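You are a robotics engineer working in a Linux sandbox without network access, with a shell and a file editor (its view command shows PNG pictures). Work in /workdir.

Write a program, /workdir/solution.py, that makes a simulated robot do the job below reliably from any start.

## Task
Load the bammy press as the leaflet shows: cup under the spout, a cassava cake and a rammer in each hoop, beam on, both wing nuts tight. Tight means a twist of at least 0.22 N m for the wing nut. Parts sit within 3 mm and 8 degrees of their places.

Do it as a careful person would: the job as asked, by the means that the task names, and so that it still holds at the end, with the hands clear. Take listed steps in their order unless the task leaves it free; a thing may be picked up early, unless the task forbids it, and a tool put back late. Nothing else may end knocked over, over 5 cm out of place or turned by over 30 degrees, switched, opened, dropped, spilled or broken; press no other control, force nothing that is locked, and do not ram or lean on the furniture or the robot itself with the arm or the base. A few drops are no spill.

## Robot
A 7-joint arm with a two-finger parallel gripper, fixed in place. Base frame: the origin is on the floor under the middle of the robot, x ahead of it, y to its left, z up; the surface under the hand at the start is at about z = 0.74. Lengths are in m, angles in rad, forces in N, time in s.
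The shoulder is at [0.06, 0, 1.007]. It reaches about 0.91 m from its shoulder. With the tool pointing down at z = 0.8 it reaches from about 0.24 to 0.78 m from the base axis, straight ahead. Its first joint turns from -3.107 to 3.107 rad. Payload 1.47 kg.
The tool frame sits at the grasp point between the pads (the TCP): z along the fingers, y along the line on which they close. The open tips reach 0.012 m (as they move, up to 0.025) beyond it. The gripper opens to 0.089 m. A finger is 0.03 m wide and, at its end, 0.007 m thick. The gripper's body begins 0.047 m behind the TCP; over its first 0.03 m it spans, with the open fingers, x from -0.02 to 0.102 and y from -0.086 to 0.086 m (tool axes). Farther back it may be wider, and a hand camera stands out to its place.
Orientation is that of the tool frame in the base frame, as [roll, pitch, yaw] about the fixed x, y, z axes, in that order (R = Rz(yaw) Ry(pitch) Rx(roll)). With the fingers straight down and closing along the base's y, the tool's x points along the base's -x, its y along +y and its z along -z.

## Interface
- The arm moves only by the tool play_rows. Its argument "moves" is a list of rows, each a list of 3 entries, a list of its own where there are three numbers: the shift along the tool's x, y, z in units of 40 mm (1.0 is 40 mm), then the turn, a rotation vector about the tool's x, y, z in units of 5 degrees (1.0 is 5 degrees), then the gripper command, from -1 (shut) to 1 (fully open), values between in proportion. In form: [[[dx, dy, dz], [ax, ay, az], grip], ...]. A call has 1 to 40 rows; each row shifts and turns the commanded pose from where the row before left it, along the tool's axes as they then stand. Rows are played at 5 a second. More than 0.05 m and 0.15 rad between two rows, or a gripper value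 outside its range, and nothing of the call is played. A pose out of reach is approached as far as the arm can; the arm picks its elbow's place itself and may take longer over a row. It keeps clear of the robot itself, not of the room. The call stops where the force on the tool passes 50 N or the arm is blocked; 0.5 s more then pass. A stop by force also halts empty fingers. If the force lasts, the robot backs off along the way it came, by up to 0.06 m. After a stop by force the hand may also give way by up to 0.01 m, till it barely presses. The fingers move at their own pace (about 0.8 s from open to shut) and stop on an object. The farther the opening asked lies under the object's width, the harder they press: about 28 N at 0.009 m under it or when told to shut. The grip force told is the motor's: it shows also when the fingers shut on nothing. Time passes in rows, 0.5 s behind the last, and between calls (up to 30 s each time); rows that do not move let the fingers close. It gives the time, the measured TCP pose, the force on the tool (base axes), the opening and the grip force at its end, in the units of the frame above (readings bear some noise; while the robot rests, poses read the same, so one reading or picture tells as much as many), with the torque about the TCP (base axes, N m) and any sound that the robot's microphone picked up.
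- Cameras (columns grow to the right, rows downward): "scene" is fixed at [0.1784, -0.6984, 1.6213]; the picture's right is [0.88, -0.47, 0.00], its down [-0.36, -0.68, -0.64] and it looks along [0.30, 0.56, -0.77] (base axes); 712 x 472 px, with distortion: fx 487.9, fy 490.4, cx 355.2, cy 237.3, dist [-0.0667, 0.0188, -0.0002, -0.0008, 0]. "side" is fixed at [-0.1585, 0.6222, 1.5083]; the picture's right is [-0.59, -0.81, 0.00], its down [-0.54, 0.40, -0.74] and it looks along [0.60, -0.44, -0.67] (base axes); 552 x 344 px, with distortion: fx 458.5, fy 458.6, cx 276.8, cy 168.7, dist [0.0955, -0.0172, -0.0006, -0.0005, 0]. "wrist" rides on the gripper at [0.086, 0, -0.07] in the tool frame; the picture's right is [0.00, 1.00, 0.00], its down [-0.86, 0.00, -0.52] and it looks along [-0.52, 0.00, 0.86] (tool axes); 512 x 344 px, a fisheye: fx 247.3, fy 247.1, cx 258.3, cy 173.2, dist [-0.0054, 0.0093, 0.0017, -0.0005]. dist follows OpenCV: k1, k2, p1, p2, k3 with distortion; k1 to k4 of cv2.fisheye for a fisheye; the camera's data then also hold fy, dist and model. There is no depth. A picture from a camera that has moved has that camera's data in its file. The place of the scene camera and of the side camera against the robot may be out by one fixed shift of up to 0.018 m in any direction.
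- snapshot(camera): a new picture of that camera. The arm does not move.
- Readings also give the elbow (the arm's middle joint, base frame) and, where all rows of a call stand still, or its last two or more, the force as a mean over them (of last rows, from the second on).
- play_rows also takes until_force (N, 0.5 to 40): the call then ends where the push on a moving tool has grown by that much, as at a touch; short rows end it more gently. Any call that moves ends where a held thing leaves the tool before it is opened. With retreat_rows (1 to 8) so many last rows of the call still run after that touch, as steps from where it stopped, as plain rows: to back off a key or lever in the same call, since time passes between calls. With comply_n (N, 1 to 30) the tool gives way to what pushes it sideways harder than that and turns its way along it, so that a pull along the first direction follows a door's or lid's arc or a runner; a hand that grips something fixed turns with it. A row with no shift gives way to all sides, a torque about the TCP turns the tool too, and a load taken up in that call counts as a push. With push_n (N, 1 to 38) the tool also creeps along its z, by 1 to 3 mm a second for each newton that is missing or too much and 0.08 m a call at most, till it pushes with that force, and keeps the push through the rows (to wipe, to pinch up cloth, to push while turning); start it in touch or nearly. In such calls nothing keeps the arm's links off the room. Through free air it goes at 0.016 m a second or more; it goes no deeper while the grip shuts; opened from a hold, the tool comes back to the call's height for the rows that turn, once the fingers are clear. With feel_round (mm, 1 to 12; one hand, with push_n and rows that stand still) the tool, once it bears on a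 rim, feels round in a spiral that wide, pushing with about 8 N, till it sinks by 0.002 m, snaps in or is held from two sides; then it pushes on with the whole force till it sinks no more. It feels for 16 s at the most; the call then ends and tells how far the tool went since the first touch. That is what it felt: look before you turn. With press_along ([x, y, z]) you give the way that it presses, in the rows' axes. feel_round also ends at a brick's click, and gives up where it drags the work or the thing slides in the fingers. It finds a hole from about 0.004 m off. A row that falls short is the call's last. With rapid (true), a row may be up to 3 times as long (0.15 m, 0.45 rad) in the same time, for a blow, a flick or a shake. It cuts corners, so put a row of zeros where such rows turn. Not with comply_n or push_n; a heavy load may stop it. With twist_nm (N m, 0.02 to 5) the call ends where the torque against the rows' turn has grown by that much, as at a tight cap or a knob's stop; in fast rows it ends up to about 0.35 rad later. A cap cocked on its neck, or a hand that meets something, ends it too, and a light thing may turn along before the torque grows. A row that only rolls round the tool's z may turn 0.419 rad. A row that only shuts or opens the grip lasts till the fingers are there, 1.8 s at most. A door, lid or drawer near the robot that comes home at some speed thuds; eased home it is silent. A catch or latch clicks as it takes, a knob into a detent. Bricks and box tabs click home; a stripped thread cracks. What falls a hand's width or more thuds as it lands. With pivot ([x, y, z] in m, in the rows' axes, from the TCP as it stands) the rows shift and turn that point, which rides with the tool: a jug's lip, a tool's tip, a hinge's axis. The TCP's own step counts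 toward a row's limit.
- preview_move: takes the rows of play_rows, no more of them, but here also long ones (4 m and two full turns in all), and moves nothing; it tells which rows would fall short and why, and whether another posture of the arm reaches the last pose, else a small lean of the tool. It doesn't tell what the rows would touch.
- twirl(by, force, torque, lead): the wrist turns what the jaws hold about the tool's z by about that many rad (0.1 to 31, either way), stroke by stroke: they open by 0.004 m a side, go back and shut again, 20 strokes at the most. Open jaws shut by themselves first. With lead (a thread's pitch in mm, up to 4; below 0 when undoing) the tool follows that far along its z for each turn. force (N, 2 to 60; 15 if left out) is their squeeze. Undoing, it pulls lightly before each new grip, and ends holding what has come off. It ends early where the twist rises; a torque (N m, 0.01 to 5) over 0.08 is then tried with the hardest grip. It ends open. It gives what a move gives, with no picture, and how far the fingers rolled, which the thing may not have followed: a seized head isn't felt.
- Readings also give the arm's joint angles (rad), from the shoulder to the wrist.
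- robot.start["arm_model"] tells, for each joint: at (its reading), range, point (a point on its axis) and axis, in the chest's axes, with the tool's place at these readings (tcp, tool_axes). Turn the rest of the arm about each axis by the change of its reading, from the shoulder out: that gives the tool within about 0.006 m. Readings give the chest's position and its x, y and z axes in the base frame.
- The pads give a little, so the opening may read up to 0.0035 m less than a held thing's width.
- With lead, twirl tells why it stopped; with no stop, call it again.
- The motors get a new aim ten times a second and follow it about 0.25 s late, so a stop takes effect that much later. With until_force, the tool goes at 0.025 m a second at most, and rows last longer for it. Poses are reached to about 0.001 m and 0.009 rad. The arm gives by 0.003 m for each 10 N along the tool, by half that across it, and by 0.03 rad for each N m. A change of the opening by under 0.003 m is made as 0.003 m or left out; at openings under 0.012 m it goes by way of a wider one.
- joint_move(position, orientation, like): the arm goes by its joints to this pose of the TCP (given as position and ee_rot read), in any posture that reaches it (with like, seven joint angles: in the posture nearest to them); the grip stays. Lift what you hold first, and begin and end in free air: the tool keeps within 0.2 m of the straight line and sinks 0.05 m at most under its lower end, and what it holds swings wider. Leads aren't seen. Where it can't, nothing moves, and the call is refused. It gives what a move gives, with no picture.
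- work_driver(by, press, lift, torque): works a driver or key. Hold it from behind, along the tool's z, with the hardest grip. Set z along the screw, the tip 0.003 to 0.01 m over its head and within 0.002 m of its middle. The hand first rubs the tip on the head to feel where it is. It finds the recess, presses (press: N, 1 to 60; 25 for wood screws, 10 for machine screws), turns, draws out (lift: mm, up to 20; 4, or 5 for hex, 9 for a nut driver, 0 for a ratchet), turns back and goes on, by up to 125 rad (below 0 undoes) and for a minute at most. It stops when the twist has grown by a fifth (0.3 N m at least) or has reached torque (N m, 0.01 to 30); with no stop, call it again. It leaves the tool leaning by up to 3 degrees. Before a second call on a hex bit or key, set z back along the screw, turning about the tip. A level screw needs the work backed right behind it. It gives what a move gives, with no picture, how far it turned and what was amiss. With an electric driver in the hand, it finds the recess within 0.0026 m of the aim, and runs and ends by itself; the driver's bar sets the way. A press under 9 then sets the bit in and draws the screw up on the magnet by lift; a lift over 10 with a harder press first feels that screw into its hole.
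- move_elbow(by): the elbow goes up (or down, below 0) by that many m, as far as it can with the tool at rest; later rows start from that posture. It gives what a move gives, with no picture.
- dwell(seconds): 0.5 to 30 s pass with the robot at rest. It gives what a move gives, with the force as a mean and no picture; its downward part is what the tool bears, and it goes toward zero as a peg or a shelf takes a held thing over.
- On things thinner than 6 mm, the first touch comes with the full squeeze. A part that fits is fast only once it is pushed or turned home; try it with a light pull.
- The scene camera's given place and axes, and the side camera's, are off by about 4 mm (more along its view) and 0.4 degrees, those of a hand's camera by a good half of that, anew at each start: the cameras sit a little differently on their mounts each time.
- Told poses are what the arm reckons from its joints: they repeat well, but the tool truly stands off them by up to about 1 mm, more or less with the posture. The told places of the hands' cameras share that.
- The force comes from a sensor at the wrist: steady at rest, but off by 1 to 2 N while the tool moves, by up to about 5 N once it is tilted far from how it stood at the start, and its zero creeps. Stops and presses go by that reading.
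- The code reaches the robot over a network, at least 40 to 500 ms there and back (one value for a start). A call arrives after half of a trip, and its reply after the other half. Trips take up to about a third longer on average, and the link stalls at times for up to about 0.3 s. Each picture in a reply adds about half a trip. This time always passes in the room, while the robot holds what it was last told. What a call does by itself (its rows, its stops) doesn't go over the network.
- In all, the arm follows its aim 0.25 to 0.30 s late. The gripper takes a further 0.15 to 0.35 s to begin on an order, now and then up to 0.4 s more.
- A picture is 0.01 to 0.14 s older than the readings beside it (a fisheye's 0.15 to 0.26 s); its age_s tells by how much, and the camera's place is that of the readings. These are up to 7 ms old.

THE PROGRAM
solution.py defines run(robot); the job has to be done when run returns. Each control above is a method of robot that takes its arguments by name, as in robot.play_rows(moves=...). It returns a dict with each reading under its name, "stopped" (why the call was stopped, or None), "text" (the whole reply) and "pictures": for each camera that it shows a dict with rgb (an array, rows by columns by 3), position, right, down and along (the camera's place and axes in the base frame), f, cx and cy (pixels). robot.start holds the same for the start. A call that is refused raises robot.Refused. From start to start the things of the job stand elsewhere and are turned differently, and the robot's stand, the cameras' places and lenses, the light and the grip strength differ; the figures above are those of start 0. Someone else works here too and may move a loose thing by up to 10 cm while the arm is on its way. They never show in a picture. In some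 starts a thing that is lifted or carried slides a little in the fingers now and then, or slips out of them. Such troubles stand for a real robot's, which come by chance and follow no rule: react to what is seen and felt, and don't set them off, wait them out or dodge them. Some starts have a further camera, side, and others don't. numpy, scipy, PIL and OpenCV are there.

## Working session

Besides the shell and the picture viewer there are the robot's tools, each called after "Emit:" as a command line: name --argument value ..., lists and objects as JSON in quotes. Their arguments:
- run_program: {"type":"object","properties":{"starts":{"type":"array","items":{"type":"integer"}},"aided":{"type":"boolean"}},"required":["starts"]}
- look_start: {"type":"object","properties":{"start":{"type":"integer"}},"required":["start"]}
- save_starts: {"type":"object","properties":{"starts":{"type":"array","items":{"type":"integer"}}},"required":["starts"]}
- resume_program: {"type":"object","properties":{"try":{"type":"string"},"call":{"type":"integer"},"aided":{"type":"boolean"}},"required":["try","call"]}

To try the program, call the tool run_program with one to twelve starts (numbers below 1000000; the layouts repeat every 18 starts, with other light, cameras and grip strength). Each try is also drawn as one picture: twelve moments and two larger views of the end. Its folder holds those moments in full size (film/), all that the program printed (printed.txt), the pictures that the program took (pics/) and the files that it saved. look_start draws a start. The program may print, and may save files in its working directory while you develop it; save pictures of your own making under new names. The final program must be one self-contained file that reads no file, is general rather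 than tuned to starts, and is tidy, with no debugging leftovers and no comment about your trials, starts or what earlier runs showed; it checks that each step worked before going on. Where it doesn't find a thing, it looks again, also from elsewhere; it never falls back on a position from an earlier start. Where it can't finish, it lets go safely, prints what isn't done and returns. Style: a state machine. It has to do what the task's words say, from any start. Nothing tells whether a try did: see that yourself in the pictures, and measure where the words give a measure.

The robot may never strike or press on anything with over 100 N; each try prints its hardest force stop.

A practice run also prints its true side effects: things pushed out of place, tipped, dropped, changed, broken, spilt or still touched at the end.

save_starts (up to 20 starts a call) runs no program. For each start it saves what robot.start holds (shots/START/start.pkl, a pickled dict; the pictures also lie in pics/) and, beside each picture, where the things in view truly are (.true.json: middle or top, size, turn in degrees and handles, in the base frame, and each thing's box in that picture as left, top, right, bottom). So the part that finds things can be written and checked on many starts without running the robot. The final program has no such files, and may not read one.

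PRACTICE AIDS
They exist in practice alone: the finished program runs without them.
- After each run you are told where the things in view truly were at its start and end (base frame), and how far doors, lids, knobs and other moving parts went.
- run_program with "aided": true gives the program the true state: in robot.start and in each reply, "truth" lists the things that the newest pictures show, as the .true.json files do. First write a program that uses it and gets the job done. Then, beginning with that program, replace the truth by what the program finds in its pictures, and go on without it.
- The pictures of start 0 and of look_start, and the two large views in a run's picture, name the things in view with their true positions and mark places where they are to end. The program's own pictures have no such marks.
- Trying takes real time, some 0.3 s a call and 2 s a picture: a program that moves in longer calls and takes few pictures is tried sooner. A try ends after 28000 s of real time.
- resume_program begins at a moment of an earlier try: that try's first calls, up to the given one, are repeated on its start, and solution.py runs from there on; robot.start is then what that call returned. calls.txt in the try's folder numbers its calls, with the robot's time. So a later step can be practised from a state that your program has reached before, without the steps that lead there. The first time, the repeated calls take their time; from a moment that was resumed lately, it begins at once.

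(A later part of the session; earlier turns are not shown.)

Emit:
run_program --starts '[1,2,3]' --aided true

```text
start 1: the program ran to its end; ended at 741 s after 408 calls; force stops 0; side effects: none; picture: runs/017_start1/film.png
truly, at the start (base frame, m): enamel drip cup middle [0.572, -0.177, 0.76], turned 170.0 degrees; drain board middle [0.264, 0.21, 0.749], turned -84.0 degrees; press beam middle [0.31, -0.163, 0.75], turned -85.0 degrees; steel hoop middle [0.441, 0.314, 0.758], turned -41.0 degrees; cassava cake middle [0.483, 0.553, 0.75], turned -172.0 degrees; wooden rammer middle [0.608, -0.086, 0.758], turned -4.0 degrees; steel hoop middle [0.556, 0.363, 0.758], turned -27.0 degrees; cassava cake middle [0.246, 0.427, 0.75], turned 80.0 degrees; wooden rammer middle [0.416, -0.19, 0.758], turned 46.0 degrees; steel hoop middle [0.366, 0.203, 0.758], turned -169.0 degrees; cassava cake middle [0.324, 0.567, 0.75], turned -68.0 degrees; wooden rammer middle [0.575, -0.288, 0.758], turned 178.0 degrees; wing nut middle [0.672, -0.284, 0.749], turned -104.0 degrees; wing nut middle [0.673, -0.375, 0.749], turned -135.0 degrees; leaflet middle [0.77, -0.029, 0.873], turned -92.0 degrees
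truly, at the end (base frame, m): enamel drip cup middle [0.432, 0.05, 0.772], turned -170.0 degrees; drain board middle [0.481, 0.05, 0.807], turned -90.0 degrees; press beam middle [0.31, -0.163, 0.75], turned -85.0 degrees; steel hoop middle [0.497, 0.12, 0.83], turned -21.0 degrees; cassava cake middle [0.497, 0.12, 0.822], turned 177.0 degrees; wooden rammer middle [0.498, 0.051, 0.85], turned 0.0 degrees; steel hoop middle [0.497, -0.02, 0.83], turned 4.0 degrees; cassava cake middle [0.497, 0.05, 0.822], turned 7.0 degrees; wooden rammer middle [0.496, 0.121, 0.85], turned 106.0 degrees; steel hoop middle [0.497, 0.05, 0.83], turned 11.0 degrees; cassava cake middle [0.497, -0.019, 0.822], turned -172.0 degrees; wooden rammer middle [0.498, -0.02, 0.85], turned 177.0 degrees; wing nut middle [0.672, -0.284, 0.749], turned -104.0 degrees; wing nut middle [0.673, -0.375, 0.749], turned -135.0 degrees; leaflet middle [0.77, -0.029, 0.873], turned -92.0 degrees
['  > not done: beam, wing nut, wing nut']

start 2: the program ran to its end; ended at 876 s after 437 calls; force stops 0; side effects: none; picture: runs/017_start2/film.png
truly, at the start (base frame, m): enamel drip cup middle [0.392, 0.206, 0.76], turned -89.0 degrees; drain board middle [0.225, 0.345, 0.749], turned -47.0 degrees; press beam middle [0.676, 0.196, 0.75], turned -131.0 degrees; steel hoop middle [0.305, 0.608, 0.758], turned -86.0 degrees; cassava cake middle [0.013, 0.558, 0.75], turned 163.0 degrees; wooden rammer middle [0.486, 0.004, 0.758], turned -58.0 degrees; steel hoop middle [0.469, 0.563, 0.758], turned -144.0 degrees; cassava cake middle [0.19, 0.501, 0.75], turned -47.0 degrees; wooden rammer middle [0.69, 0.048, 0.758], turned -131.0 degrees; steel hoop middle [0.108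, 0.509, 0.758], turned 44.0 degrees; cassava cake middle [0.101, 0.775, 0.75], turned 29.0 degrees; wooden rammer middle [0.5, 0.113, 0.758], turned 148.0 degrees; wing nut middle [0.751, 0.149, 0.749], turned -60.0 degrees; wing nut middle [0.584, 0.418, 0.749], turned 107.0 degrees; green cutting mat middle [0.141, 0.651, 0.742], turned -45.0 degrees
truly, at the end (base frame, m): enamel drip cup middle [0.41, 0.341, 0.772], turned -74.0 degrees; drain board middle [0.446, 0.374, 0.807], turned -45.0 degrees; press beam middle [0.676, 0.196, 0.75], turned -131.0 degrees; steel hoop middle [0.205, 0.534, 0.758], turned -88.0 degrees; cassava cake middle [0.407, 0.434, 0.822], turned 163.0 degrees; wooden rammer middle [0.486, 0.004, 0.758], turned -58.0 degrees; steel hoop middle [0.204, 0.536, 0.794], turned -161.0 degrees; cassava cake middle [0.456, 0.384, 0.822], turned -82.0 degrees; wooden rammer middle [0.69, 0.048, 0.758], turned -131.0 degrees; steel hoop middle [0.507, 0.336, 0.83], turned -53.0 degrees; cassava cake middle [0.506, 0.335, 0.822], turned -26.0 degrees; wooden rammer middle [0.5, 0.113, 0.758], turned 148.0 degrees; wing nut middle [0.751, 0.149, 0.749], turned -60.0 degrees; wing nut middle [0.584, 0.418, 0.749], turned 107.0 degrees; leaflet middle [0.657, 0.583, 0.873], turned -46.0 degrees
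['  > not done: cake, rammer, rammer, rammer, beam, wing nut, wing nut']

start 3: the program ran to its end; ended at 1319 s after 706 calls; force stops 0; side effects: none; picture: runs/017_start3/film.png
truly, at the start (base frame, m): enamel drip cup middle [0.734, -0.102, 0.76], turned -82.0 degrees; drain board middle [0.412, 0.158, 0.749], turned -97.0 degrees; press beam middle [0.399, -0.21, 0.75], turned -88.0 degrees; steel hoop middle [0.429, 0.522, 0.758], turned 138.0 degrees; cassava cake middle [0.606, 0.526, 0.75], turned 69.0 degrees; wooden rammer middle [0.329, -0.216, 0.758], turned -106.0 degrees; steel hoop middle [0.38, 0.407, 0.758], turned 6.0 degrees; cassava cake middle [0.661, 0.24, 0.75], turned -153.0 degrees; wooden rammer middle [0.76, -0.44, 0.758], turned 1.0 degrees; steel hoop middle [0.527, 0.236, 0.758], turned 42.0 degrees; cassava cake middle [0.723, 0.433, 0.75], turned 105.0 degrees; wooden rammer middle [0.647, -0.328, 0.758], turned 84.0 degrees; wing nut middle [0.475, -0.104, 0.749], turned 116.0 degrees; wing nut middle [0.498, -0.347, 0.749], turned -110.0 degrees
truly, at the end (base frame, m): enamel drip cup middle [0.531, 0.001, 0.772], turned -57.0 degrees; drain board middle [0.579, 0.0, 0.807], turned -90.0 degrees; press beam middle [0.399, -0.21, 0.75], turned -88.0 degrees; steel hoop middle [0.593, -0.069, 0.83], turned 133.0 degrees; cassava cake middle [0.594, -0.07, 0.822], turned -10.0 degrees; wooden rammer middle [0.593, 0.07, 0.85], turned 100.0 degrees; steel hoop middle [0.593, 0.07, 0.83], turned -113.0 degrees; cassava cake middle [0.594, 0.001, 0.822], turned -164.0 degrees; wooden rammer middle [0.593, -0.069, 0.85], turned -97.0 degrees; steel hoop middle [0.595, 0.001, 0.83], turned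 59.0 degrees; cassava cake middle [0.594, 0.07, 0.822], turned 93.0 degrees; wooden rammer middle [0.594, 0.001, 0.85], turned 115.0 degrees; wing nut middle [0.475, -0.104, 0.749], turned 116.0 degrees; wing nut middle [0.498, -0.347, 0.749], turned -110.0 degrees
['  > not done: rammer, beam, wing nut, wing nut']
```

```bash
cd /workdir/dev; cat head.py geom.py models.py rig.py
```

```text
"""Loads the bammy press: cup, drain board, hoops, cakes, rammers, beam and both wing nuts."""
import math
from dataclasses import dataclass
from enum import Enum, auto
from functools import cached_property, lru_cache

import cv2
import numpy as np
from scipy.spatial.transform import Rotation

UP = np.array([0.0, 0.0, 1.0])
CAMERA = np.array([[0.0, -0.85561, -0.51762, 0.086], [1, 0, 0, 0], [0, -0.51762, 0.85561, -0.07], [0, 0, 0, 1]])


def turn(vector):
    return Rotation.from_rotvec(vector).as_matrix()


def about_z(angle):
    return turn(UP * angle)


def frame(R=None, p=(0, 0, 0)):
    T = np.eye(4)
    if R is not None:
        T[:3, :3] = R
    T[:3, 3] = p
    return T


def inv(T):
    return frame(T[:3, :3].T, -T[:3, :3].T @ T[:3, 3])


def carry(T, points):
    return np.asarray(points) @ T[:3, :3].T + T[:3, 3]


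def shifted(T, by):
    return frame(T[:3, :3], T[:3, 3] + by)


def hand(side, lean=0.0):
    """Tool axes with the camera on the heading `side`; lean > 0 swings the fingers to that side."""
    return about_z(side) @ turn([0, -lean, 0]) @ np.diag([1.0, -1.0, -1.0])


def looking(target, distance, side, lean=0.0):
    R = hand(side, lean)
    return frame(R, np.asarray(target) - R @ (CAMERA[:3, 2] * distance + CAMERA[:3, 3]))


class Arm:
    """Kinematics in the elbow-up posture (third joint at zero)."""

    def __init__(self, start):
        model = start["arm_model"]
        chest = np.array(start["chest position"], float)
        self.at = np.array(model["at"])
        self.low, self.high = np.array(model["range"]).T
        self.points = np.array(model["point"]) + chest
        self.axes = np.array(model["axis"])
        self.axes /= np.linalg.norm(self.axes, axis=1, keepdims=True)
        self.tcp = np.array(model["tcp"]) + chest
        self.tool = Rotation.from_matrix(np.array(model["tool_axes"]).T).as_matrix()
        self.shoulder = self.points[0]

    def forward(self, q):
        n = len(q)
        R, t = np.tile(np.eye(3), (n, 1, 1)), np.zeros((n, 3))
        points, axes = np.empty((n, 7, 3)), np.empty((n, 7, 3))
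        for j in range(7):
            points[:, j], axes[:, j] = R @ self.points[j] + t, R @ self.axes[j]
            R = R @ turn(np.outer(q[:, j] - self.at[j], self.axes[j]))
            t = points[:, j] - R @ self.points[j]
        T = np.tile(np.eye(4), (n, 1, 1))
        T[:, :3, :3], T[:, :3, 3] = R @ self.tool, R @ self.tcp + t
        return T, points, axes

    def solve(self, poses):
        """Joint angles for each pose, and whether it is reached with room to spare."""
        poses = np.asarray(poses).reshape(-1, 4, 4)
        wrist = poses[:, :3, 3] - 0.247 * poses[:, :3, 2] - self.shoulder
        q = np.tile([0.0, 0.3, 0.0, 1.6, 0.0, 1.2, 0.0], (len(poses), 1))
        q[:, 0] = np.arctan2(wrist[:, 1], wrist[:, 0])
        free = [0, 1, 3, 4, 5, 6]
        for i in range(40):
            T, points, axes = self.forward(q)
            spin = Rotation.from_matrix(poses[:, :3, :3] @ T[:, :3, :3].transpose(0, 2, 1))
            if i == 0:
                quat = spin.as_quat()
                q[:, 6] = 2 * np.arctan2((quat[:, :3] * axes[:, 6]).sum(1), quat[:, 3])
                continue
            error = np.hstack([poses[:, :3, 3] - T[:, :3, 3], 0.3 * spin.as_rotvec()])
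            if np.abs(error).max() < 1e-5:
                break
            J = np.concatenate([np.cross(axes, T[:, None, :3, 3] - points), 0.3 * axes], 2)[:, free]
            step = np.linalg.solve(J @ J.transpose(0, 2, 1) + 2e-4 * np.eye(6), J @ error[..., None])[..., 0]
            q[:, free] += step / np.maximum(1, np.abs(step).max(1, keepdims=True) / 0.4)
            q[:, :6] = np.clip(q[:, :6], self.low[:6], self.high[:6])
            q[:, 3] = np.maximum(q[:, 3], 0.42)
        q[:, 6] = (q[:, 6] + np.pi) % (2 * np.pi) - np.pi
        room = np.minimum(q - self.low, self.high - q).min(1)
        return q, (np.abs(error).max(1) < 4e-4) & (room > 0.08)


def fingertip(width):
    """How far the fingertips stand beyond the TCP at this opening."""
    return math.sqrt(0.055 ** 2 - (width / 2 - 0.009) ** 2) - 0.030


@lru_cache(maxsize=64)
def hand_shape(width):
    shape, tip, half = Shape(0.008), fingertip(width), width / 2
    across = frame(turn([0, np.pi / 2, 0]))
    for s in (-1, 1):
        shape.box(-0.015, 0.015, s * half, s * (half + 0.007), tip - 0.018, tip)
        shape.box(-0.015, 0.015, s * half, s * (half + 0.014), tip - 0.040, tip - 0.018)
        link = [(0.037, 0.002), (0.037, 0.018), (0.058, 0.047), (0.10, 0.05), (0.10, 0.002)]
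        shape.prism([(back - tip, s * (half + out)) for back, out in link[::s]], -0.016, 0.016, across)
    shape.box(-0.021, 0.021, -0.056, 0.056, -0.077, -0.047).box(-0.04, 0.04, -0.056, 0.056, -0.13, -0.077)
    shape.box(0.03, 0.105, -0.018, 0.018, -0.125, -0.059).box(-0.062, -0.035, -0.022, 0.022, -0.155, -0.093)
    return shape.drum(0, 0, 0.046, -0.27, -0.13)


def press_shape():
    shape = Shape(0.012)
    shape.box(-0.1746, 0.1746, -0.0996, 0.0448, 0.001, 0.0113).box(-0.1496, 0.1496, -0.0296, 0.0296, 0.0113, 0.0571)
    for s in (-1, 1):
        shape.box(s * 0.1509, s * 0.1675, -0.0195, 0.0195, 0.0113, 0.1282)
        shape.drum(s * ROD_X, 0, 0.0039, 0.0571, ROD_TOP, rims=False).circle(s * ROD_X, 0, ROD_TOP, 0.0039)
        shape.circle(s * 0.1634, -0.0882, 0.0123, 0.0042).circle(s * 0.1634, 0.0339, 0.0123, 0.0042)
    return shape.circle(0, RING_Y, 0.016, 0.0294, 0.002, 32).circle(0, RING_Y, 0.016, 0.0294, -0.002, 32)


def leaflet_shape():
    side = frame(np.array([[0.0, 0, 1], [1, 0, 0], [0, 1, 0]]))
    return Shape(0.015).prism([(0, 0), (0.19, 0), (0.125, 0.265)], -0.21, 0.21, side)


def board_shape():
    shape = Shape(0.008).box(-0.1448, 0.1448, -0.0289, 0.0289, 0.0004, 0.0139)
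    for x in SEATS:
        shape.circle(x, 0, 0.019, 0.0285, count=24)
        for groove in (-0.009, 0, 0.009):
            for s in (-1, 1):
                shape.line((x - 0.02, groove + s * 0.001, 0.0143), (x + 0.02, groove + s * 0.001, 0.0143), count=2)
                shape.line((x + s * 0.02, groove - 0.0005, 0.0143), (x + s * 0.02, groove + 0.0005, 0.0143), count=2)
    for s in (-1, 1):
        shape.circle(s * ROD_X, 0, 0.0143, 0.0046, count=20).line((s * 0.011, -0.031, 0.012), (s * 0.011, -0.057, 0.012), count=7)
    shape.line((-0.011, -0.057, 0.009), (0.011, -0.057, 0.009), count=5)
    return shape.box(-0.0108, 0.0108, -0.057, -0.029, 0.005, 0.009, edges=False)


def beam_shape():
    shape = Shape(0.008).box(-0.1676, 0.1676, -0.0146, 0.0146, 0.0004, 0.0197)
    return shape.circle(-ROD_X, 0, 0.0197, 0.0048, count=24).circle(ROD_X, 0, 0.0197, 0.0048, count=24)


def tube_shape(radius, bore, height):
    return Shape(0.003).drum(0, 0, radius, 0, height).circle(0, 0, height, bore)


def cake_shape():
    return Shape(0.003).drum(0, 0, 0.0204, 0.0026, 0.0175).drum(0, 0, 0.018, 0, 0.0202, flanks=False)


def rammer_shape():
    return Shape().drum(0, 0, 0.0204, 0.0004, 0.0096).drum(0, 0, 0.0118, 0.0096, 0.0345)


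def nut_shape():
    shape = Shape(0.0025).drum(0, 0, 0.0093, 0, 0.012).circle(0, 0, 0, 0.0048).circle(0, 0, 0.012, 0.004)
    wing = np.array([(8, 2), (17, 6), (23, 15.2), (22, 22.2), (15, 22.6), (8, 12)]) / 1000
    for s in (-1, 1):
        shape.prism(wing, -0.0022, 0.0022, frame(np.array([[s, 0, 0], [0, 0, -s], [0, 1, 0]])))
    return shape


def lattice(xs, ys, zs):
    return np.stack(np.meshgrid(xs, ys, zs), -1).reshape(-1, 3).astype(float)


def around(radius, zs):
    return np.array([(radius * np.cos(a), radius * np.sin(a), z) for a in np.arange(6) * np.pi / 3 for z in zs])


@dataclass(frozen=True, eq=False)
class Kind:
    name: str
    shape: Shape
    tint: tuple         # log(R/G) and log(G/B) against the table, then their spreads
    skin: np.ndarray    # points that show this tint
    height: float
    rests: tuple = (0,)  # tilts (degrees) at which it can lie still
    order: int = 0      # how often it repeats in a turn about its axis; 0 if it is round
    doubtful: float = 0.3  # a find that scores less is not believed
    most_lean: float = 20  # degrees that the hand may lean when it puts the thing in its place

    @property
    def long(self):
        return self.shape.size > 0.1


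TABLE, WIDE = 0.74, 0.089
PITCH, FIRM_TWIST = 0.00125, 0.36
STRIDE = np.array([35, 35, 0, 25, 14, 18, 10])  # path samples for each radian of each joint
ROD_X, ROD_TOP, RING_Y, SEATS = 0.125, 0.159, -0.064, (0.0, -0.07, 0.07)
PLATE_TOP, BED_TOP, BOARD_TOP, POST_TOP = 0.012, 0.058, 0.072, 0.129
TEAK, PINE, CREAM = (0.41, 0.33, 0.09, 0.11), (0.175, 0.30, 0.06, 0.09), (0.045, 0.15, 0.05, 0.06)
BRASS, STEEL = (0.18, 0.75, 0.12, 0.27), (0.0, -0.02, 0.12, 0.17)
PRESS = Kind("press", press_shape(), TEAK, lattice(np.linspace(-0.165, 0.165, 6), (-0.09, -0.03, 0.035), [0.011]), 0.16, order=1)
LEAFLET = Kind("leaflet", leaflet_shape(), (0.05, 0.1, 0.1, 0.12), lattice((-0.2, 0, 0.2), [0.003], [0.006]), 0.265, order=1)
BOARD = Kind("drain board", board_shape(), PINE, lattice(np.linspace(-0.138, 0.138, 6), (-0.022, 0.022), [0.013]), 0.019, order=1)
BEAM = Kind("beam", beam_shape(), TEAK, lattice(np.linspace(-0.16, 0.16, 6), (-0.008, 0.008), [0.012]), 0.02, order=2)
CUP = Kind("cup", tube_shape(0.0255, 0.0226, 0.04), STEEL, around(0.022, [0.03]), 0.04, (0, 90, 180))
HOOP = Kind("hoop", tube_shape(0.0245, 0.0222, 0.0362), STEEL, around(0.0233, [0.036]), 0.036, (0, 90))
CAKE = Kind("cake", cake_shape(), CREAM, around(0.014, [0.012]), 0.02, (0, 90))
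RAMMER = Kind("rammer", rammer_shape(), PINE, np.vstack([around(0.015, [0.006]), around(0.005, [0.028])]), 0.036, (0, 108, 180))
NUT = Kind("wing nut", nut_shape(), BRASS, np.vstack([lattice((-0.017, 0.017), [0], (0.012, 0.017)), lattice((-0.007, 0.007), [0], [0.006])]),
           0.023, (0, 90, 124), 2, 0.2, 0)


@dataclass(eq=False)
class Thing:
    kind: Kind
    pose: np.ndarray
    score: float = 0.0  # how well edges and colour bear it out
    edges: float = 0.0  # the edges' part in that

    @property
    def middle(self):
        return carry(self.pose, UP * self.kind.height / 2)

    @property
    def tilt(self):
        return math.acos(np.clip(self.pose[2, 2], -1, 1))

    @property
    def bottom(self):
        return carry(self.pose, self.kind.shape.corners)[:, 2].min()

    def distance(self, points):
        return self.kind.shape.distance(carry(inv(self.pose), points))


class Setback(Exception):
    """A step did not work; the state machine sorts things out and tries again."""


class Rig:
    """The robot, in the frame of its wrist camera's pictures."""

    def __init__(self, robot):
        self.robot, self.reading = robot, robot.start
        self.arm, self.camera = Arm(robot.start), Camera()
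        self.offsets = [np.zeros(3)]
        self.aim, self.opening = self.pose, WIDE

    @property
    def offset(self):
        return np.median(self.offsets[-15:], 0)

    @property
    def pose(self):
        return frame(Rotation.from_euler("xyz", self.reading["ee_rot"]).as_matrix(), self.reading["position"] + self.offset)

    @property
    def width(self):
        return self.reading["width"]

    @property
    def wrist(self):
        return self.reading["joint angles"][6]

    @property
    def grip(self):
        return float(np.clip(2 * self.opening / WIDE - 1, -1, 1))

    def wait(self):
        self.reading = self.robot.dwell(seconds=0.5)
        return self.reading

    def look(self):
        self.wait()
        view = View(self.robot.snapshot(camera="wrist")["pictures"]["wrist"], self.width, self.camera)
        self.offsets.append(view.tool[:3, 3] - self.reading["position"])
        return view

    def swing(self, tool):
        """Go by the joints, into the posture that the planner reckons with."""
        angles = Rotation.from_matrix(tool[:3, :3]).as_euler("xyz")
        self.reading = self.robot.joint_move(position=(tool[:3, 3] - self.offset).tolist(), orientation=angles.tolist(),
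                                             like=self.arm.solve(tool)[0][0].tolist())
        self.aim = tool if self.reading["stopped"] is None else self.pose

    def play(self, poses, **guards):
        """One row for each pose. Tells whether a guard ended the move early."""
        for first in range(0, len(poses), 40):
            rows = []
            for pose in poses[first:first + 40]:
                step = inv(self.aim) @ pose
                rows.append([(step[:3, 3] / 0.04).tolist(), (Rotation.from_matrix(step[:3, :3]).as_rotvec(degrees=True) / 5).tolist(), self.grip])
                self.aim = pose
            self.reading = self.robot.play_rows(moves=rows, **guards)
            why = self.reading["stopped"]
            if why:
                self.aim = self.pose
                if "asked" in why:
                    return True
                raise Setback(why)
        return False

    def follow(self, poses, pace):
        """Along the poses, gathering speed and easing off; `pace` is the longest row in metres."""
        poses = [self.aim, *poses]
        marks = np.cumsum([0] + [max(d, a / 3) + 1e-9 for d, a in map(apart, poses, poses[1:])])
        rows, done = [], 0.0
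        while done < marks[-1]:
            done = min(marks[-1], done + min(pace, 0.008 + 0.7 * done, 0.006 + 0.4 * (marks[-1] - done)))
            i = min(np.searchsorted(marks, done), len(marks) - 1)
            rows.append(blend(poses[i - 1], poses[i], (done - marks[i - 1]) / (marks[i] - marks[i - 1])))
        self.play(rows)
        distance, angle = apart(self.pose, self.aim)
        self.aim = blend(self.aim, self.pose, 0.3 if distance < 0.002 and angle < 0.02 else 1.0)

    def creep(self, tool, step, **guards):
        distance, angle = apart(self.aim, tool)
        count = max(1, math.ceil(max(distance / step, angle / 0.14)))
        return self.play([blend(self.aim, tool, (i + 1) / count) for i in range(count)], **guards)

    def roll(self, angle, step, **guards):
        count = max(1, math.ceil(abs(angle) / step))
        return self.play([self.aim @ frame(about_z(angle * (i + 1) / count)) for i in range(count)], **guards)

    def jaws(self, opening):
        self.opening = opening
        for _ in range(2):
            self.reading = self.robot.play_rows(moves=[[[0, 0, 0], [0, 0, 0], self.grip]])
            if self.reading["stopped"] is None:
                break
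            self.aim = self.pose
```

```bash
cd /workdir/dev; cat plan.py world.py
```

```text
@dataclass(frozen=True)
class Pinch:
    """A way to hold a thing, in its own frame."""
    point: tuple
    across: tuple
    width: float
    bite: float = 0.008  # how far the fingertips pass the point
    cost: float = 0.0


@dataclass(eq=False)
class Grasp:
    tool: np.ndarray
    hold: np.ndarray    # the thing's pose in the tool's frame
    width: float
    opening: float
    style: tuple
    cost: float


def pinches(thing):
    kind, R = thing.kind, thing.pose[:3, :3]
    if kind.long:
        width, offsets = (0.058, (-0.035, -0.05, -0.075, -0.11)) if kind is BOARD else (0.03, (0.04, -0.035, 0, 0.075, -0.075, -0.11))
        camera_on_x = -np.sign(R[2, 2])
        return [Pinch((s * x, 0, kind.height * 0.4), (0, s * camera_on_x, 0), width, 0.006, 1.5 * i)
                for i, x in enumerate(offsets) for s in (-1, 1)]
    if kind is NUT:
        ways = [Pinch((0, 0, 0.0165), (s, 0, 0), 0.046, 0.007) for s in (-1, 1)]
        if thing.tilt < 0.5:
            return ways
        return ways * int(abs(R[2, 0]) < 0.2) + [Pinch((0, 0, 0.0113), (0, 0, s), 0.0226, cost=3) for s in (-1, 1)]
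    width = {CUP: 0.0505, HOOP: 0.049, CAKE: 0.041, RAMMER: 0.041}[kind]
    if abs(R[2, 2]) < 0.7:
        level = R.T @ np.cross(UP, R[:, 2])
        along = {CAKE: 0.014, RAMMER: 0.015}.get(kind, kind.height / 2)
        return [Pinch((0, 0, along), tuple(s * level / np.linalg.norm(level)), width) for s in (-1, 1)]
    height, bite = {CUP: (0.028, 0.01), HOOP: (0.026, 0.01), CAKE: (0.0145, 0.0045), RAMMER: (0.027, 0.008)}[kind]
    if R[2, 2] < 0:
        height = 0.005 if kind is RAMMER else kind.height - height
    elif kind is RAMMER:
        width = 0.024
    return [Pinch((0, 0, height), (np.cos(a), np.sin(a), 0), width, bite) for a in np.arange(24) * np.pi / 12]


def heading(vector):
    return math.atan2(vector[1], vector[0])


def blend(a, b, share):
    spin = Rotation.from_matrix(b[:3, :3] @ a[:3, :3].T).as_rotvec()
    return frame(turn(spin * share) @ a[:3, :3], a[:3, 3] + share * (b[:3, 3] - a[:3, 3]))


def apart(a, b):
    """The distance and the angle between two poses."""
    return np.linalg.norm(a[:3, 3] - b[:3, 3]), Rotation.from_matrix(a[:3, :3] @ b[:3, :3].T).magnitude()


class Planner:
    """Chooses viewpoints, grasps and paths that the arm reaches without touching anything."""

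    HOVER = 0.045

    def __init__(self, arm, world):
        self.arm, self.world = arm, world

    def outward(self, point):
        return heading(point - self.arm.shoulder)

    def room(self, tool, q, width, but=None, enough=0.03):
        """How far hand and forearm stay from everything but the table."""
        things = self.world.others(but)
        joints = self.arm.forward(q[None])[1][0]
        forearm = np.vstack([np.linspace(joints[3], joints[4], 6), joints[6]])
        enough = min([enough] + [t.distance(forearm).min() - 0.055 for t in things if t.kind.long])
        return self.world.clearance(hand_shape(round(width, 3)), tool, things, enough)

    def over_table(self, tool, width):
        return self.world.above_table(hand_shape(round(width, 3)), tool)

    def reach(self, tools, rises):
        """Joint angles at each tool pose and each rise above it, and whether all are reached."""
        q, ok = self.arm.solve([shifted(T, UP * rise) for T in tools for rise in rises])
        q, ok = q.reshape(len(tools), len(rises), 7), ok.reshape(len(tools), len(rises)).all(1)
        return q, ok & (np.ptp(q[..., 6], axis=1) < 1)

    def viewpoint(self, target, distance, side=None, lean=0.54, slack=(0, 0.5, -0.5, 1, -1, 1.6, -1.6)):
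        """A tool pose from which the camera looks at the target, as near to the wish as can be."""
        side = self.outward(target) if side is None else side
        wishes = [(abs(s) + 3 * abs(l) + 10 * d, looking(target, distance + d, side + s, lean + l))
                  for s in slack for l in (0, 0.2, -0.2, 0.4, -0.4, 0.6) for d in (0, 0.05, 0.1)]
        tools = [T for _, T in sorted(wishes, key=lambda w: w[0])]
        q, ok = self.arm.solve(tools)
        for i in np.flatnonzero(ok):
            if min(self.room(tools[i], q[i], WIDE), self.over_table(tools[i], WIDE)) > 0.025:
                return tools[i]
        return None

    def grasps(self, thing):
        """All ways to take the thing where it lies, the best first."""
        ways = []
        for n, pinch in enumerate(pinches(thing)):
            point, y = carry(thing.pose, pinch.point), thing.pose[:3, :3] @ pinch.across
            down = thing.pose[:3, 2] * -np.sign(thing.pose[2, 2]) if abs(thing.pose[2, 2]) > 0.9 else y * y[2] - UP
            down /= np.linalg.norm(down)
            for lean in (0, -10, 10, -20, 20, -28, 30, 40, 50, 58):
                R = np.c_[np.cross(y, down), y, down] @ turn([0, np.radians(lean), 0])
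                tool = frame(R, point + R[:, 2] * (pinch.bite - fingertip(pinch.width)))
                pads = carry(tool, lattice((-0.015, 0.015), (-pinch.width / 2 - 0.01, pinch.width / 2 + 0.01), [fingertip(pinch.width)]))
                floor = self.world.table
                if thing.kind is RAMMER and thing.tilt < 0.5:
                    floor = thing.pose[2, 3] + 0.011
                elif thing.bottom > floor + 0.007:
                    floor = thing.bottom
                tool = shifted(tool, UP * max(0.0, floor + 0.0015 - pads[:, 2].min()))
                bite = fingertip(pinch.width) - carry(inv(tool), point)[2]
                if bite > 0.0025 or not thing.kind.order and bite > -0.002:
                    style = (lean, n if thing.kind.order or thing.tilt > 0.7 else 0)
                    ways.append(Grasp(tool, inv(tool) @ thing.pose, pinch.width, 0, style, pinch.cost + abs(lean) / 12))
        q, ok = self.reach([g.tool for g in ways], (0, self.HOVER))
        good = []
        for i in np.flatnonzero(ok):
            grasp = ways[i]
            for margin, cost in ((0.007, 0), (0.003, 1.5)):
                grasp.opening = grasp.width + 2 * margin
                if self.over_table(grasp.tool, grasp.opening) < 0.0005:
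                    continue
                room = min(self.room(shifted(grasp.tool, UP * rise), q[i, 0], grasp.opening, thing, 0.012) for rise in (0, 0.022, self.HOVER))
                if room > 0.0012:
                    grasp.cost += cost + 300 * (0.012 - room) + 0.25 * abs(q[i, 0, 6]) + 2 * max(0, 0.75 - q[i, :, 3].min())
                    good.append(grasp)
                    break
        return sorted(good, key=lambda g: g.cost)

    def delivery(self, slot, goal, hold, width, but=None):
        """The cheapest (cost, pose of the thing) in which this hold brings it into the slot, or None."""
        count = 24 if slot.kind.order == 0 or slot.kind is NUT else slot.kind.order
        poses = [goal @ frame(about_z(2 * np.pi * i / count)) for i in range(count)]
        tools = [pose @ inv(hold) for pose in poses]
        rises = np.linspace(slot.release, slot.entry + 0.012, 5 if slot.kind.long else 3)
        q, ok = self.reach(tools, rises)
        options = []
        for i in np.flatnonzero(ok):
            room = min(self.room(shifted(tools[i], UP * rise), q[i, k], width + 0.008 * (k == 0), but, 0.012) for k, rise in enumerate(rises))
            if room > 0.0006:
                wrist = abs(q[i, 0, 6] + 2.3) if slot.kind is NUT else 0.25 * abs(q[i, 0, 6])
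                options.append((150 * (0.012 - room) + wrist, poses[i]))
        return min(options, key=lambda o: o[0], default=None)

    def direct(self, thing, grasps, slot, goal):
        """The best grasp that takes the thing straight to its slot, or None."""
        best, least, tried = None, np.inf, set()
        for grasp in grasps if thing.tilt < 0.5 else ():
            if grasp.style not in tried and grasp.cost < least and abs(grasp.style[0]) <= slot.kind.most_lean:
                tried.add(grasp.style)
                option = self.delivery(slot, goal, grasp.hold, grasp.width, thing)
                if option and grasp.cost + option[0] < least:
                    best, least = grasp, grasp.cost + option[0]
        return best

    def outcomes(self, kind, hold):
        """(cost, lean) for each lean of the hand at which a thing held so could be set down."""
        found = []
        for lean in np.radians((0, -10, 10, -20, 20, -28, 30, 40, 50, 58)):
            R = hand(0, lean) @ hold[:3, :3]
            tilt = math.degrees(math.acos(np.clip(R[2, 2], -1, 1)))
            rest = min(kind.rests, key=lambda t: abs(t - tilt))
            off = abs(rest - tilt) + (math.degrees(abs(R[2, 0])) if kind.order and rest else 0)
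            if off < (33 if rest == 0 and not kind.long else 14):
                found.append((rest / 6 + (off / 14) ** 2 + abs(lean), lean))
        return sorted(found)

    def bare_spots(self, thing, near):
        """Free places on the table within easy reach, the handiest first."""
        world, size = self.world, thing.kind.shape.size
        spots = world.map.grid[::6, ::6][(world.map.firm & (world.map.off_mat > size + 0.025))[::6, ::6]]
        spots[:, 2] = world.table
        radius = np.linalg.norm((spots - self.arm.shoulder)[:, :2], axis=1)
        room = np.min([t.distance(spots + UP * 0.005) for t in world.others(thing)], 0)
        cost = np.linalg.norm(spots - near, axis=1) + 2 * np.abs(radius - 0.56) + 3 * np.maximum(0, 0.11 - room)
        keep = (radius > 0.35) & (radius < 0.66) & (room > 0.055)
        return spots[keep][np.argsort(cost[keep])]

    def set_down(self, thing, hold, width, lean):
        """A tool pose with this lean that stands the held thing on a free place, or None."""
        tools, shape = [], thing.kind.shape
        for spot in self.bare_spots(thing, thing.middle)[:40]:
            for aside in (0, 0.8, -0.8, 1.6, -1.6):
                R = hand(self.outward(spot) + aside, lean)
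                tool = resting(thing.kind, R @ hold[:3, :3], spot) @ inv(hold)
                axis = R @ hold[:3, 2]
                if axis[2] > 0.8 or math.cos(heading(axis) - self.outward(spot)) > -0.4:
                    tools.append(shifted(tool, UP * max(0.0, 0.001 - self.over_table(tool, width))))
        q, ok = self.reach(tools, (0, self.HOVER)) if tools else (None, [])
        for i in np.flatnonzero(ok):
            if (self.world.above_table(shape, tools[i] @ hold) < 0.009 and self.room(tools[i], q[i, 0], width + 0.016, thing) > 0.015
                    and self.world.clearance(shape, tools[i] @ hold, self.world.others(thing)) > 0.025):
                return tools[i]
        return None

    def staging(self, thing, grasps):
        """The best grasp and lean to set the thing down nearer by or more upright, or None."""
        options = [(grasp.cost / 2 + cost, i, lean) for i, grasp in enumerate(grasps) for cost, lean in self.outcomes(thing.kind, grasp.hold)]
        for _, i, lean in sorted(options)[:30]:
            if self.set_down(thing, grasps[i].hold, grasps[i].width, lean) is not None:
                return grasps[i]
        return None

    def raised(self, tool, height):
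        """The pose lifted to this height, drawn in towards the robot if need be; unchanged if that is out of reach."""
        inward = -about_z(self.outward(tool[:3, 3]))[:, 0]
        tools = [shifted(tool, UP * max(0.0, height - tool[2, 3]) + inward * d) for d in np.arange(8) * 0.02]
        ok = self.arm.solve(tools)[1]
        return tools[ok.argmax()] if ok.any() else tool

    def path(self, start, wrist, end, width, load=None):
        """Tool poses up, across and down again, no higher than is needed to pass everything. `load` is (shape, hold)."""
        def room(tool, q):
            least = min(self.room(tool, q, width), self.over_table(tool, width))
            if load:
                pose = tool @ load[1]
                least = min(least, self.world.above_table(load[0], pose), self.world.clearance(load[0], pose, self.world.others(), 0.03))
            return least

        def straight(a, b):
            tools = [blend(a, b, share) for share in np.linspace(0, 1, 2 + int(apart(a, b)[0] / 0.02))]
            return tools, self.arm.solve(tools)[0]

        ends, best = [room(T, q) - 0.002 for T, q in zip((start, end), self.arm.solve([start, end])[0])], None
        for height in self.world.table + np.array([0, 0.11, 0.16, 0.21, 0.26, 0.32, 0.38]):
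            up, down = straight(start, self.raised(start, height)), straight(self.raised(end, height), end)
            a, b = up[1][-1].copy(), down[1][0]
            a[6] += 2 * np.pi * np.round((wrist - a[6]) / (2 * np.pi))
            qs = np.linspace(a, b, 3 + int(np.abs(b - a) @ STRIDE))[1:-1]
            across = list(self.arm.forward(qs)[0])
            needs = [min(e + 0.3 * apart(tool, T)[0] for e, T in zip(ends, (start, end))) for tool in across]
            needs = np.minimum(needs + [ends[0]] * len(up[0]) + [ends[1]] * len(down[0]), 0.02)
            lack = 0.0
            for tool, q, need in zip(across + up[0] + down[0], [*qs, *up[1], *down[1]], needs):
                lack = max(lack, (need - room(tool, q)) / max(0.002, 0.7 * need))
                if best and lack >= best[0]:
                    break
            if best is None or lack < best[0]:
                best = lack, up[0][1:] + across + down[0]
            if lack == 0:
                break
        return best[1] if best[0] < 1 else None


class TableMap:
    """The table from above, pieced together from the survey: where it is, and where it is bare."""

    STEP = 0.004

    def __init__(self, views, height):
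        x, y = np.meshgrid(np.arange(-0.3, 1.05, self.STEP), np.arange(-1.0, 1.0, self.STEP))
        self.grid = np.stack([x, y, np.full(x.shape, height)], -1)
        colours, best = np.zeros(self.grid.shape), np.zeros(x.shape)
        for view in views:
            uv = view.project(self.grid)
            weight = sample(view.free, uv) * nearness(view, self.grid)
            colours[weight > best] = sample(view.colours, uv)[weight > best]
            best = np.maximum(best, weight)
        seen, grey = best > 0.08, np.array([0.0, 0.0, 5.0])
        for spread in (0.2, 0.1, 0.1):
            bare = seen & (np.linalg.norm(colours[..., :2] - grey[:2], axis=2) < spread) & (colours[..., 2] > grey[2] - 0.55)
            grey = np.median(colours[bare], 0)
        self.grey = grey.astype(np.float32)
        greyish = seen & (np.linalg.norm(colours[..., :2] - grey[:2], axis=2) < 0.16) & (colours[..., 2] > grey[2] - 0.7)
        top = cv2.convexHull(cv2.findNonZero(cv2.morphologyEx(greyish.astype(np.uint8), cv2.MORPH_OPEN, np.ones((13, 13)))))
        self.table = cv2.dilate(cv2.fillConvexPoly(np.zeros(x.shape, np.uint8), top, 1), np.ones((9, 9))) > 0
        mat = seen & (colours[..., 0] - grey[0] < -0.2)
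        self.off_mat = cv2.distanceTransform((~mat).astype(np.uint8), cv2.DIST_L2, 3) * self.STEP
        self.firm = np.zeros(x.shape, bool)

    def vouch(self, things):
        """Between things that stand on the table there is table."""
        cells = [(thing.middle - self.grid[0, 0])[:2] / self.STEP for thing in things]
        hull = cv2.convexHull(np.rint(cells).astype(np.int32))
        self.firm |= cv2.fillConvexPoly(np.zeros(self.firm.shape, np.uint8), hull, 1) > 0

    def spots(self, near=None, radius=None, step=1):
        spots = self.grid[::step, ::step][self.table[::step, ::step]]
        return spots if near is None else spots[np.linalg.norm(spots[:, :2] - near[:2], axis=1) < radius]


def best_views(views, point, screens, count=3):
    return sorted((v for v in views if v.shows(point[None], screens)[0]), key=lambda v: -nearness(v, point))[:count]


def sharpen(views, thing, slack, screens=()):
    """Bring a rough find onto the edges: by a fine local search, then by fitting."""
    shifts = lattice(np.arange(-4, 5) * 0.001, np.arange(-4, 5) * 0.001, [0])
    scores = edge_scores(views, thing.kind, thing.pose, shifts, screens, 0.0008)
    reaches = (8, 6, 4, 3, 2, 1.5) if thing.kind.long else (3, 2, 1.5, 1.5)
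    return fit(views, Thing(thing.kind, shifted(thing.pose, shifts[scores.argmax()])), slack, screens, reaches)


def gap(a, pose_a, b, pose_b, enough=0.05):
    """The distance between two shapes, or `enough` if it is more."""
    for one, other, T in ((a, b, inv(pose_b) @ pose_a), (b, a, inv(pose_a) @ pose_b)):
        points = carry(T, one.points)
        close = ((points > other.bounds[0] - enough) & (points < other.bounds[1] + enough)).all(1)
        if close.any():
            enough = min(enough, (other.distance(points[close]) - np.abs(one.radii[close])).min())
    return enough


class World:
    """What is known to stand where."""

    def __init__(self, table_map, press):
        self.map, self.press, self.leaflet = table_map, press, None
        self.loose, self.placed = [], []

    @property
    def table(self):
        return self.press.pose[2, 3]

    def others(self, but=None):
        return [t for t in [self.press, self.leaflet, *self.placed, *self.loose] if t is not None and t is not but]

    def near(self, point, but=None, radius=0.09):
        return [t for t in self.others(but) if t.distance(point[None])[0] < radius]

    def floor(self, spots):
        """The spots, raised to the top of whatever part of the press lies there."""
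        spots = np.c_[spots[:, :2], np.full(len(spots), self.table)]
        for thing in [self.press] + [t for t in self.placed if t.kind not in (CUP, HOOP)]:
            local = carry(inv(thing.pose), spots)
            for normals, offsets, corners in thing.kind.shape.solids:
                top = corners[:, 2].max()
                over = (np.c_[local[:, :2], np.full(len(local), top - 1e-4)] @ normals.T < offsets).all(1)
                spots[over, 2] = np.maximum(spots[over, 2], thing.pose[2, 3] + top)
        return spots

    def settle(self, views, thing, but=None):
        """Fit a loose thing with height and tilt free, then rest it on the table if it about lies there."""
        screens = [t for t in self.near(thing.middle, but) if t.distance(thing.middle[None])[0] > 0.003]
        loose = sharpen(views, thing, (0.01, 0.01, 0.003, 0.1, 0.1, 0.3), screens)
        tilt = min(np.radians(thing.kind.rests), key=lambda t: abs(t - loose.tilt))
        swing = np.cross(UP, loose.pose[:3, 2])
        level = turn(swing / (np.linalg.norm(swing) + 1e-12) * (tilt - loose.tilt)) @ loose.pose[:3, :3]
        flat = Thing(thing.kind, resting(thing.kind, level, [*loose.middle[:2], self.table]))
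        flat = fit(views, flat, FLAT, screens)
        best = flat if flat.score > 0.93 * loose.score else loose
        if best.kind is CUP:
            best.score *= 0.7 if best.tilt > 2.6 else np.clip(blue_rim(views, best) / 0.07, 0.3, 1)
        elif best.kind is HOOP:
            best.score *= np.clip(2 - blue_rim(views, best) / 0.06, 0.3, 1)
        elif best.kind is BOARD:
            ways = [best.pose, best.pose @ frame(about_z(np.pi))]
            best.pose = max(ways, key=lambda pose: edge_scores(views, BOARD, pose, HERE, screens, 0)[0])
        return best

    def detect(self, views, kind, spots, tilts, count, but=None):
        """Up to `count` things of a kind among the spots, where nothing else is known to be."""
        known = [t for t in self.loose + self.placed if t is not but and (t in self.loose or t.kind is kind)]
        for thing in known + [self.leaflet]:
            spots = spots[thing.distance(spots + UP * 0.006) > 0.003]
        screens, found = [self.press, self.leaflet], []
        for tilt in tilts:
            for rough in sweep(views, kind, spots, rest_turns(kind, [tilt]), screens, count + 4):
                shown = best_views(views, rough.middle + UP * 0.012, screens)
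                if shown:
                    found.append(self.settle(shown, rough, but))
        kept = []
        for thing in sorted(found, key=lambda t: -t.score * (1 - t.tilt / 25)):
            if thing.score > kind.doubtful and all(t.distance(thing.middle[None])[0] > 0.004 for t in kept + known):
                kept.append(thing)
        return kept[:count]

    def clearance(self, shape, pose, things, enough=0.05):
        for thing in things:
            if np.linalg.norm(thing.pose[:3, 3] - pose[:3, 3]) < thing.kind.shape.size + shape.size + enough:
                enough = gap(shape, pose, thing.kind.shape, thing.pose, enough)
        return enough

    def above_table(self, shape, pose):
        return (shape.corners @ pose[2, :3]).min() + pose[2, 3] - self.table
```

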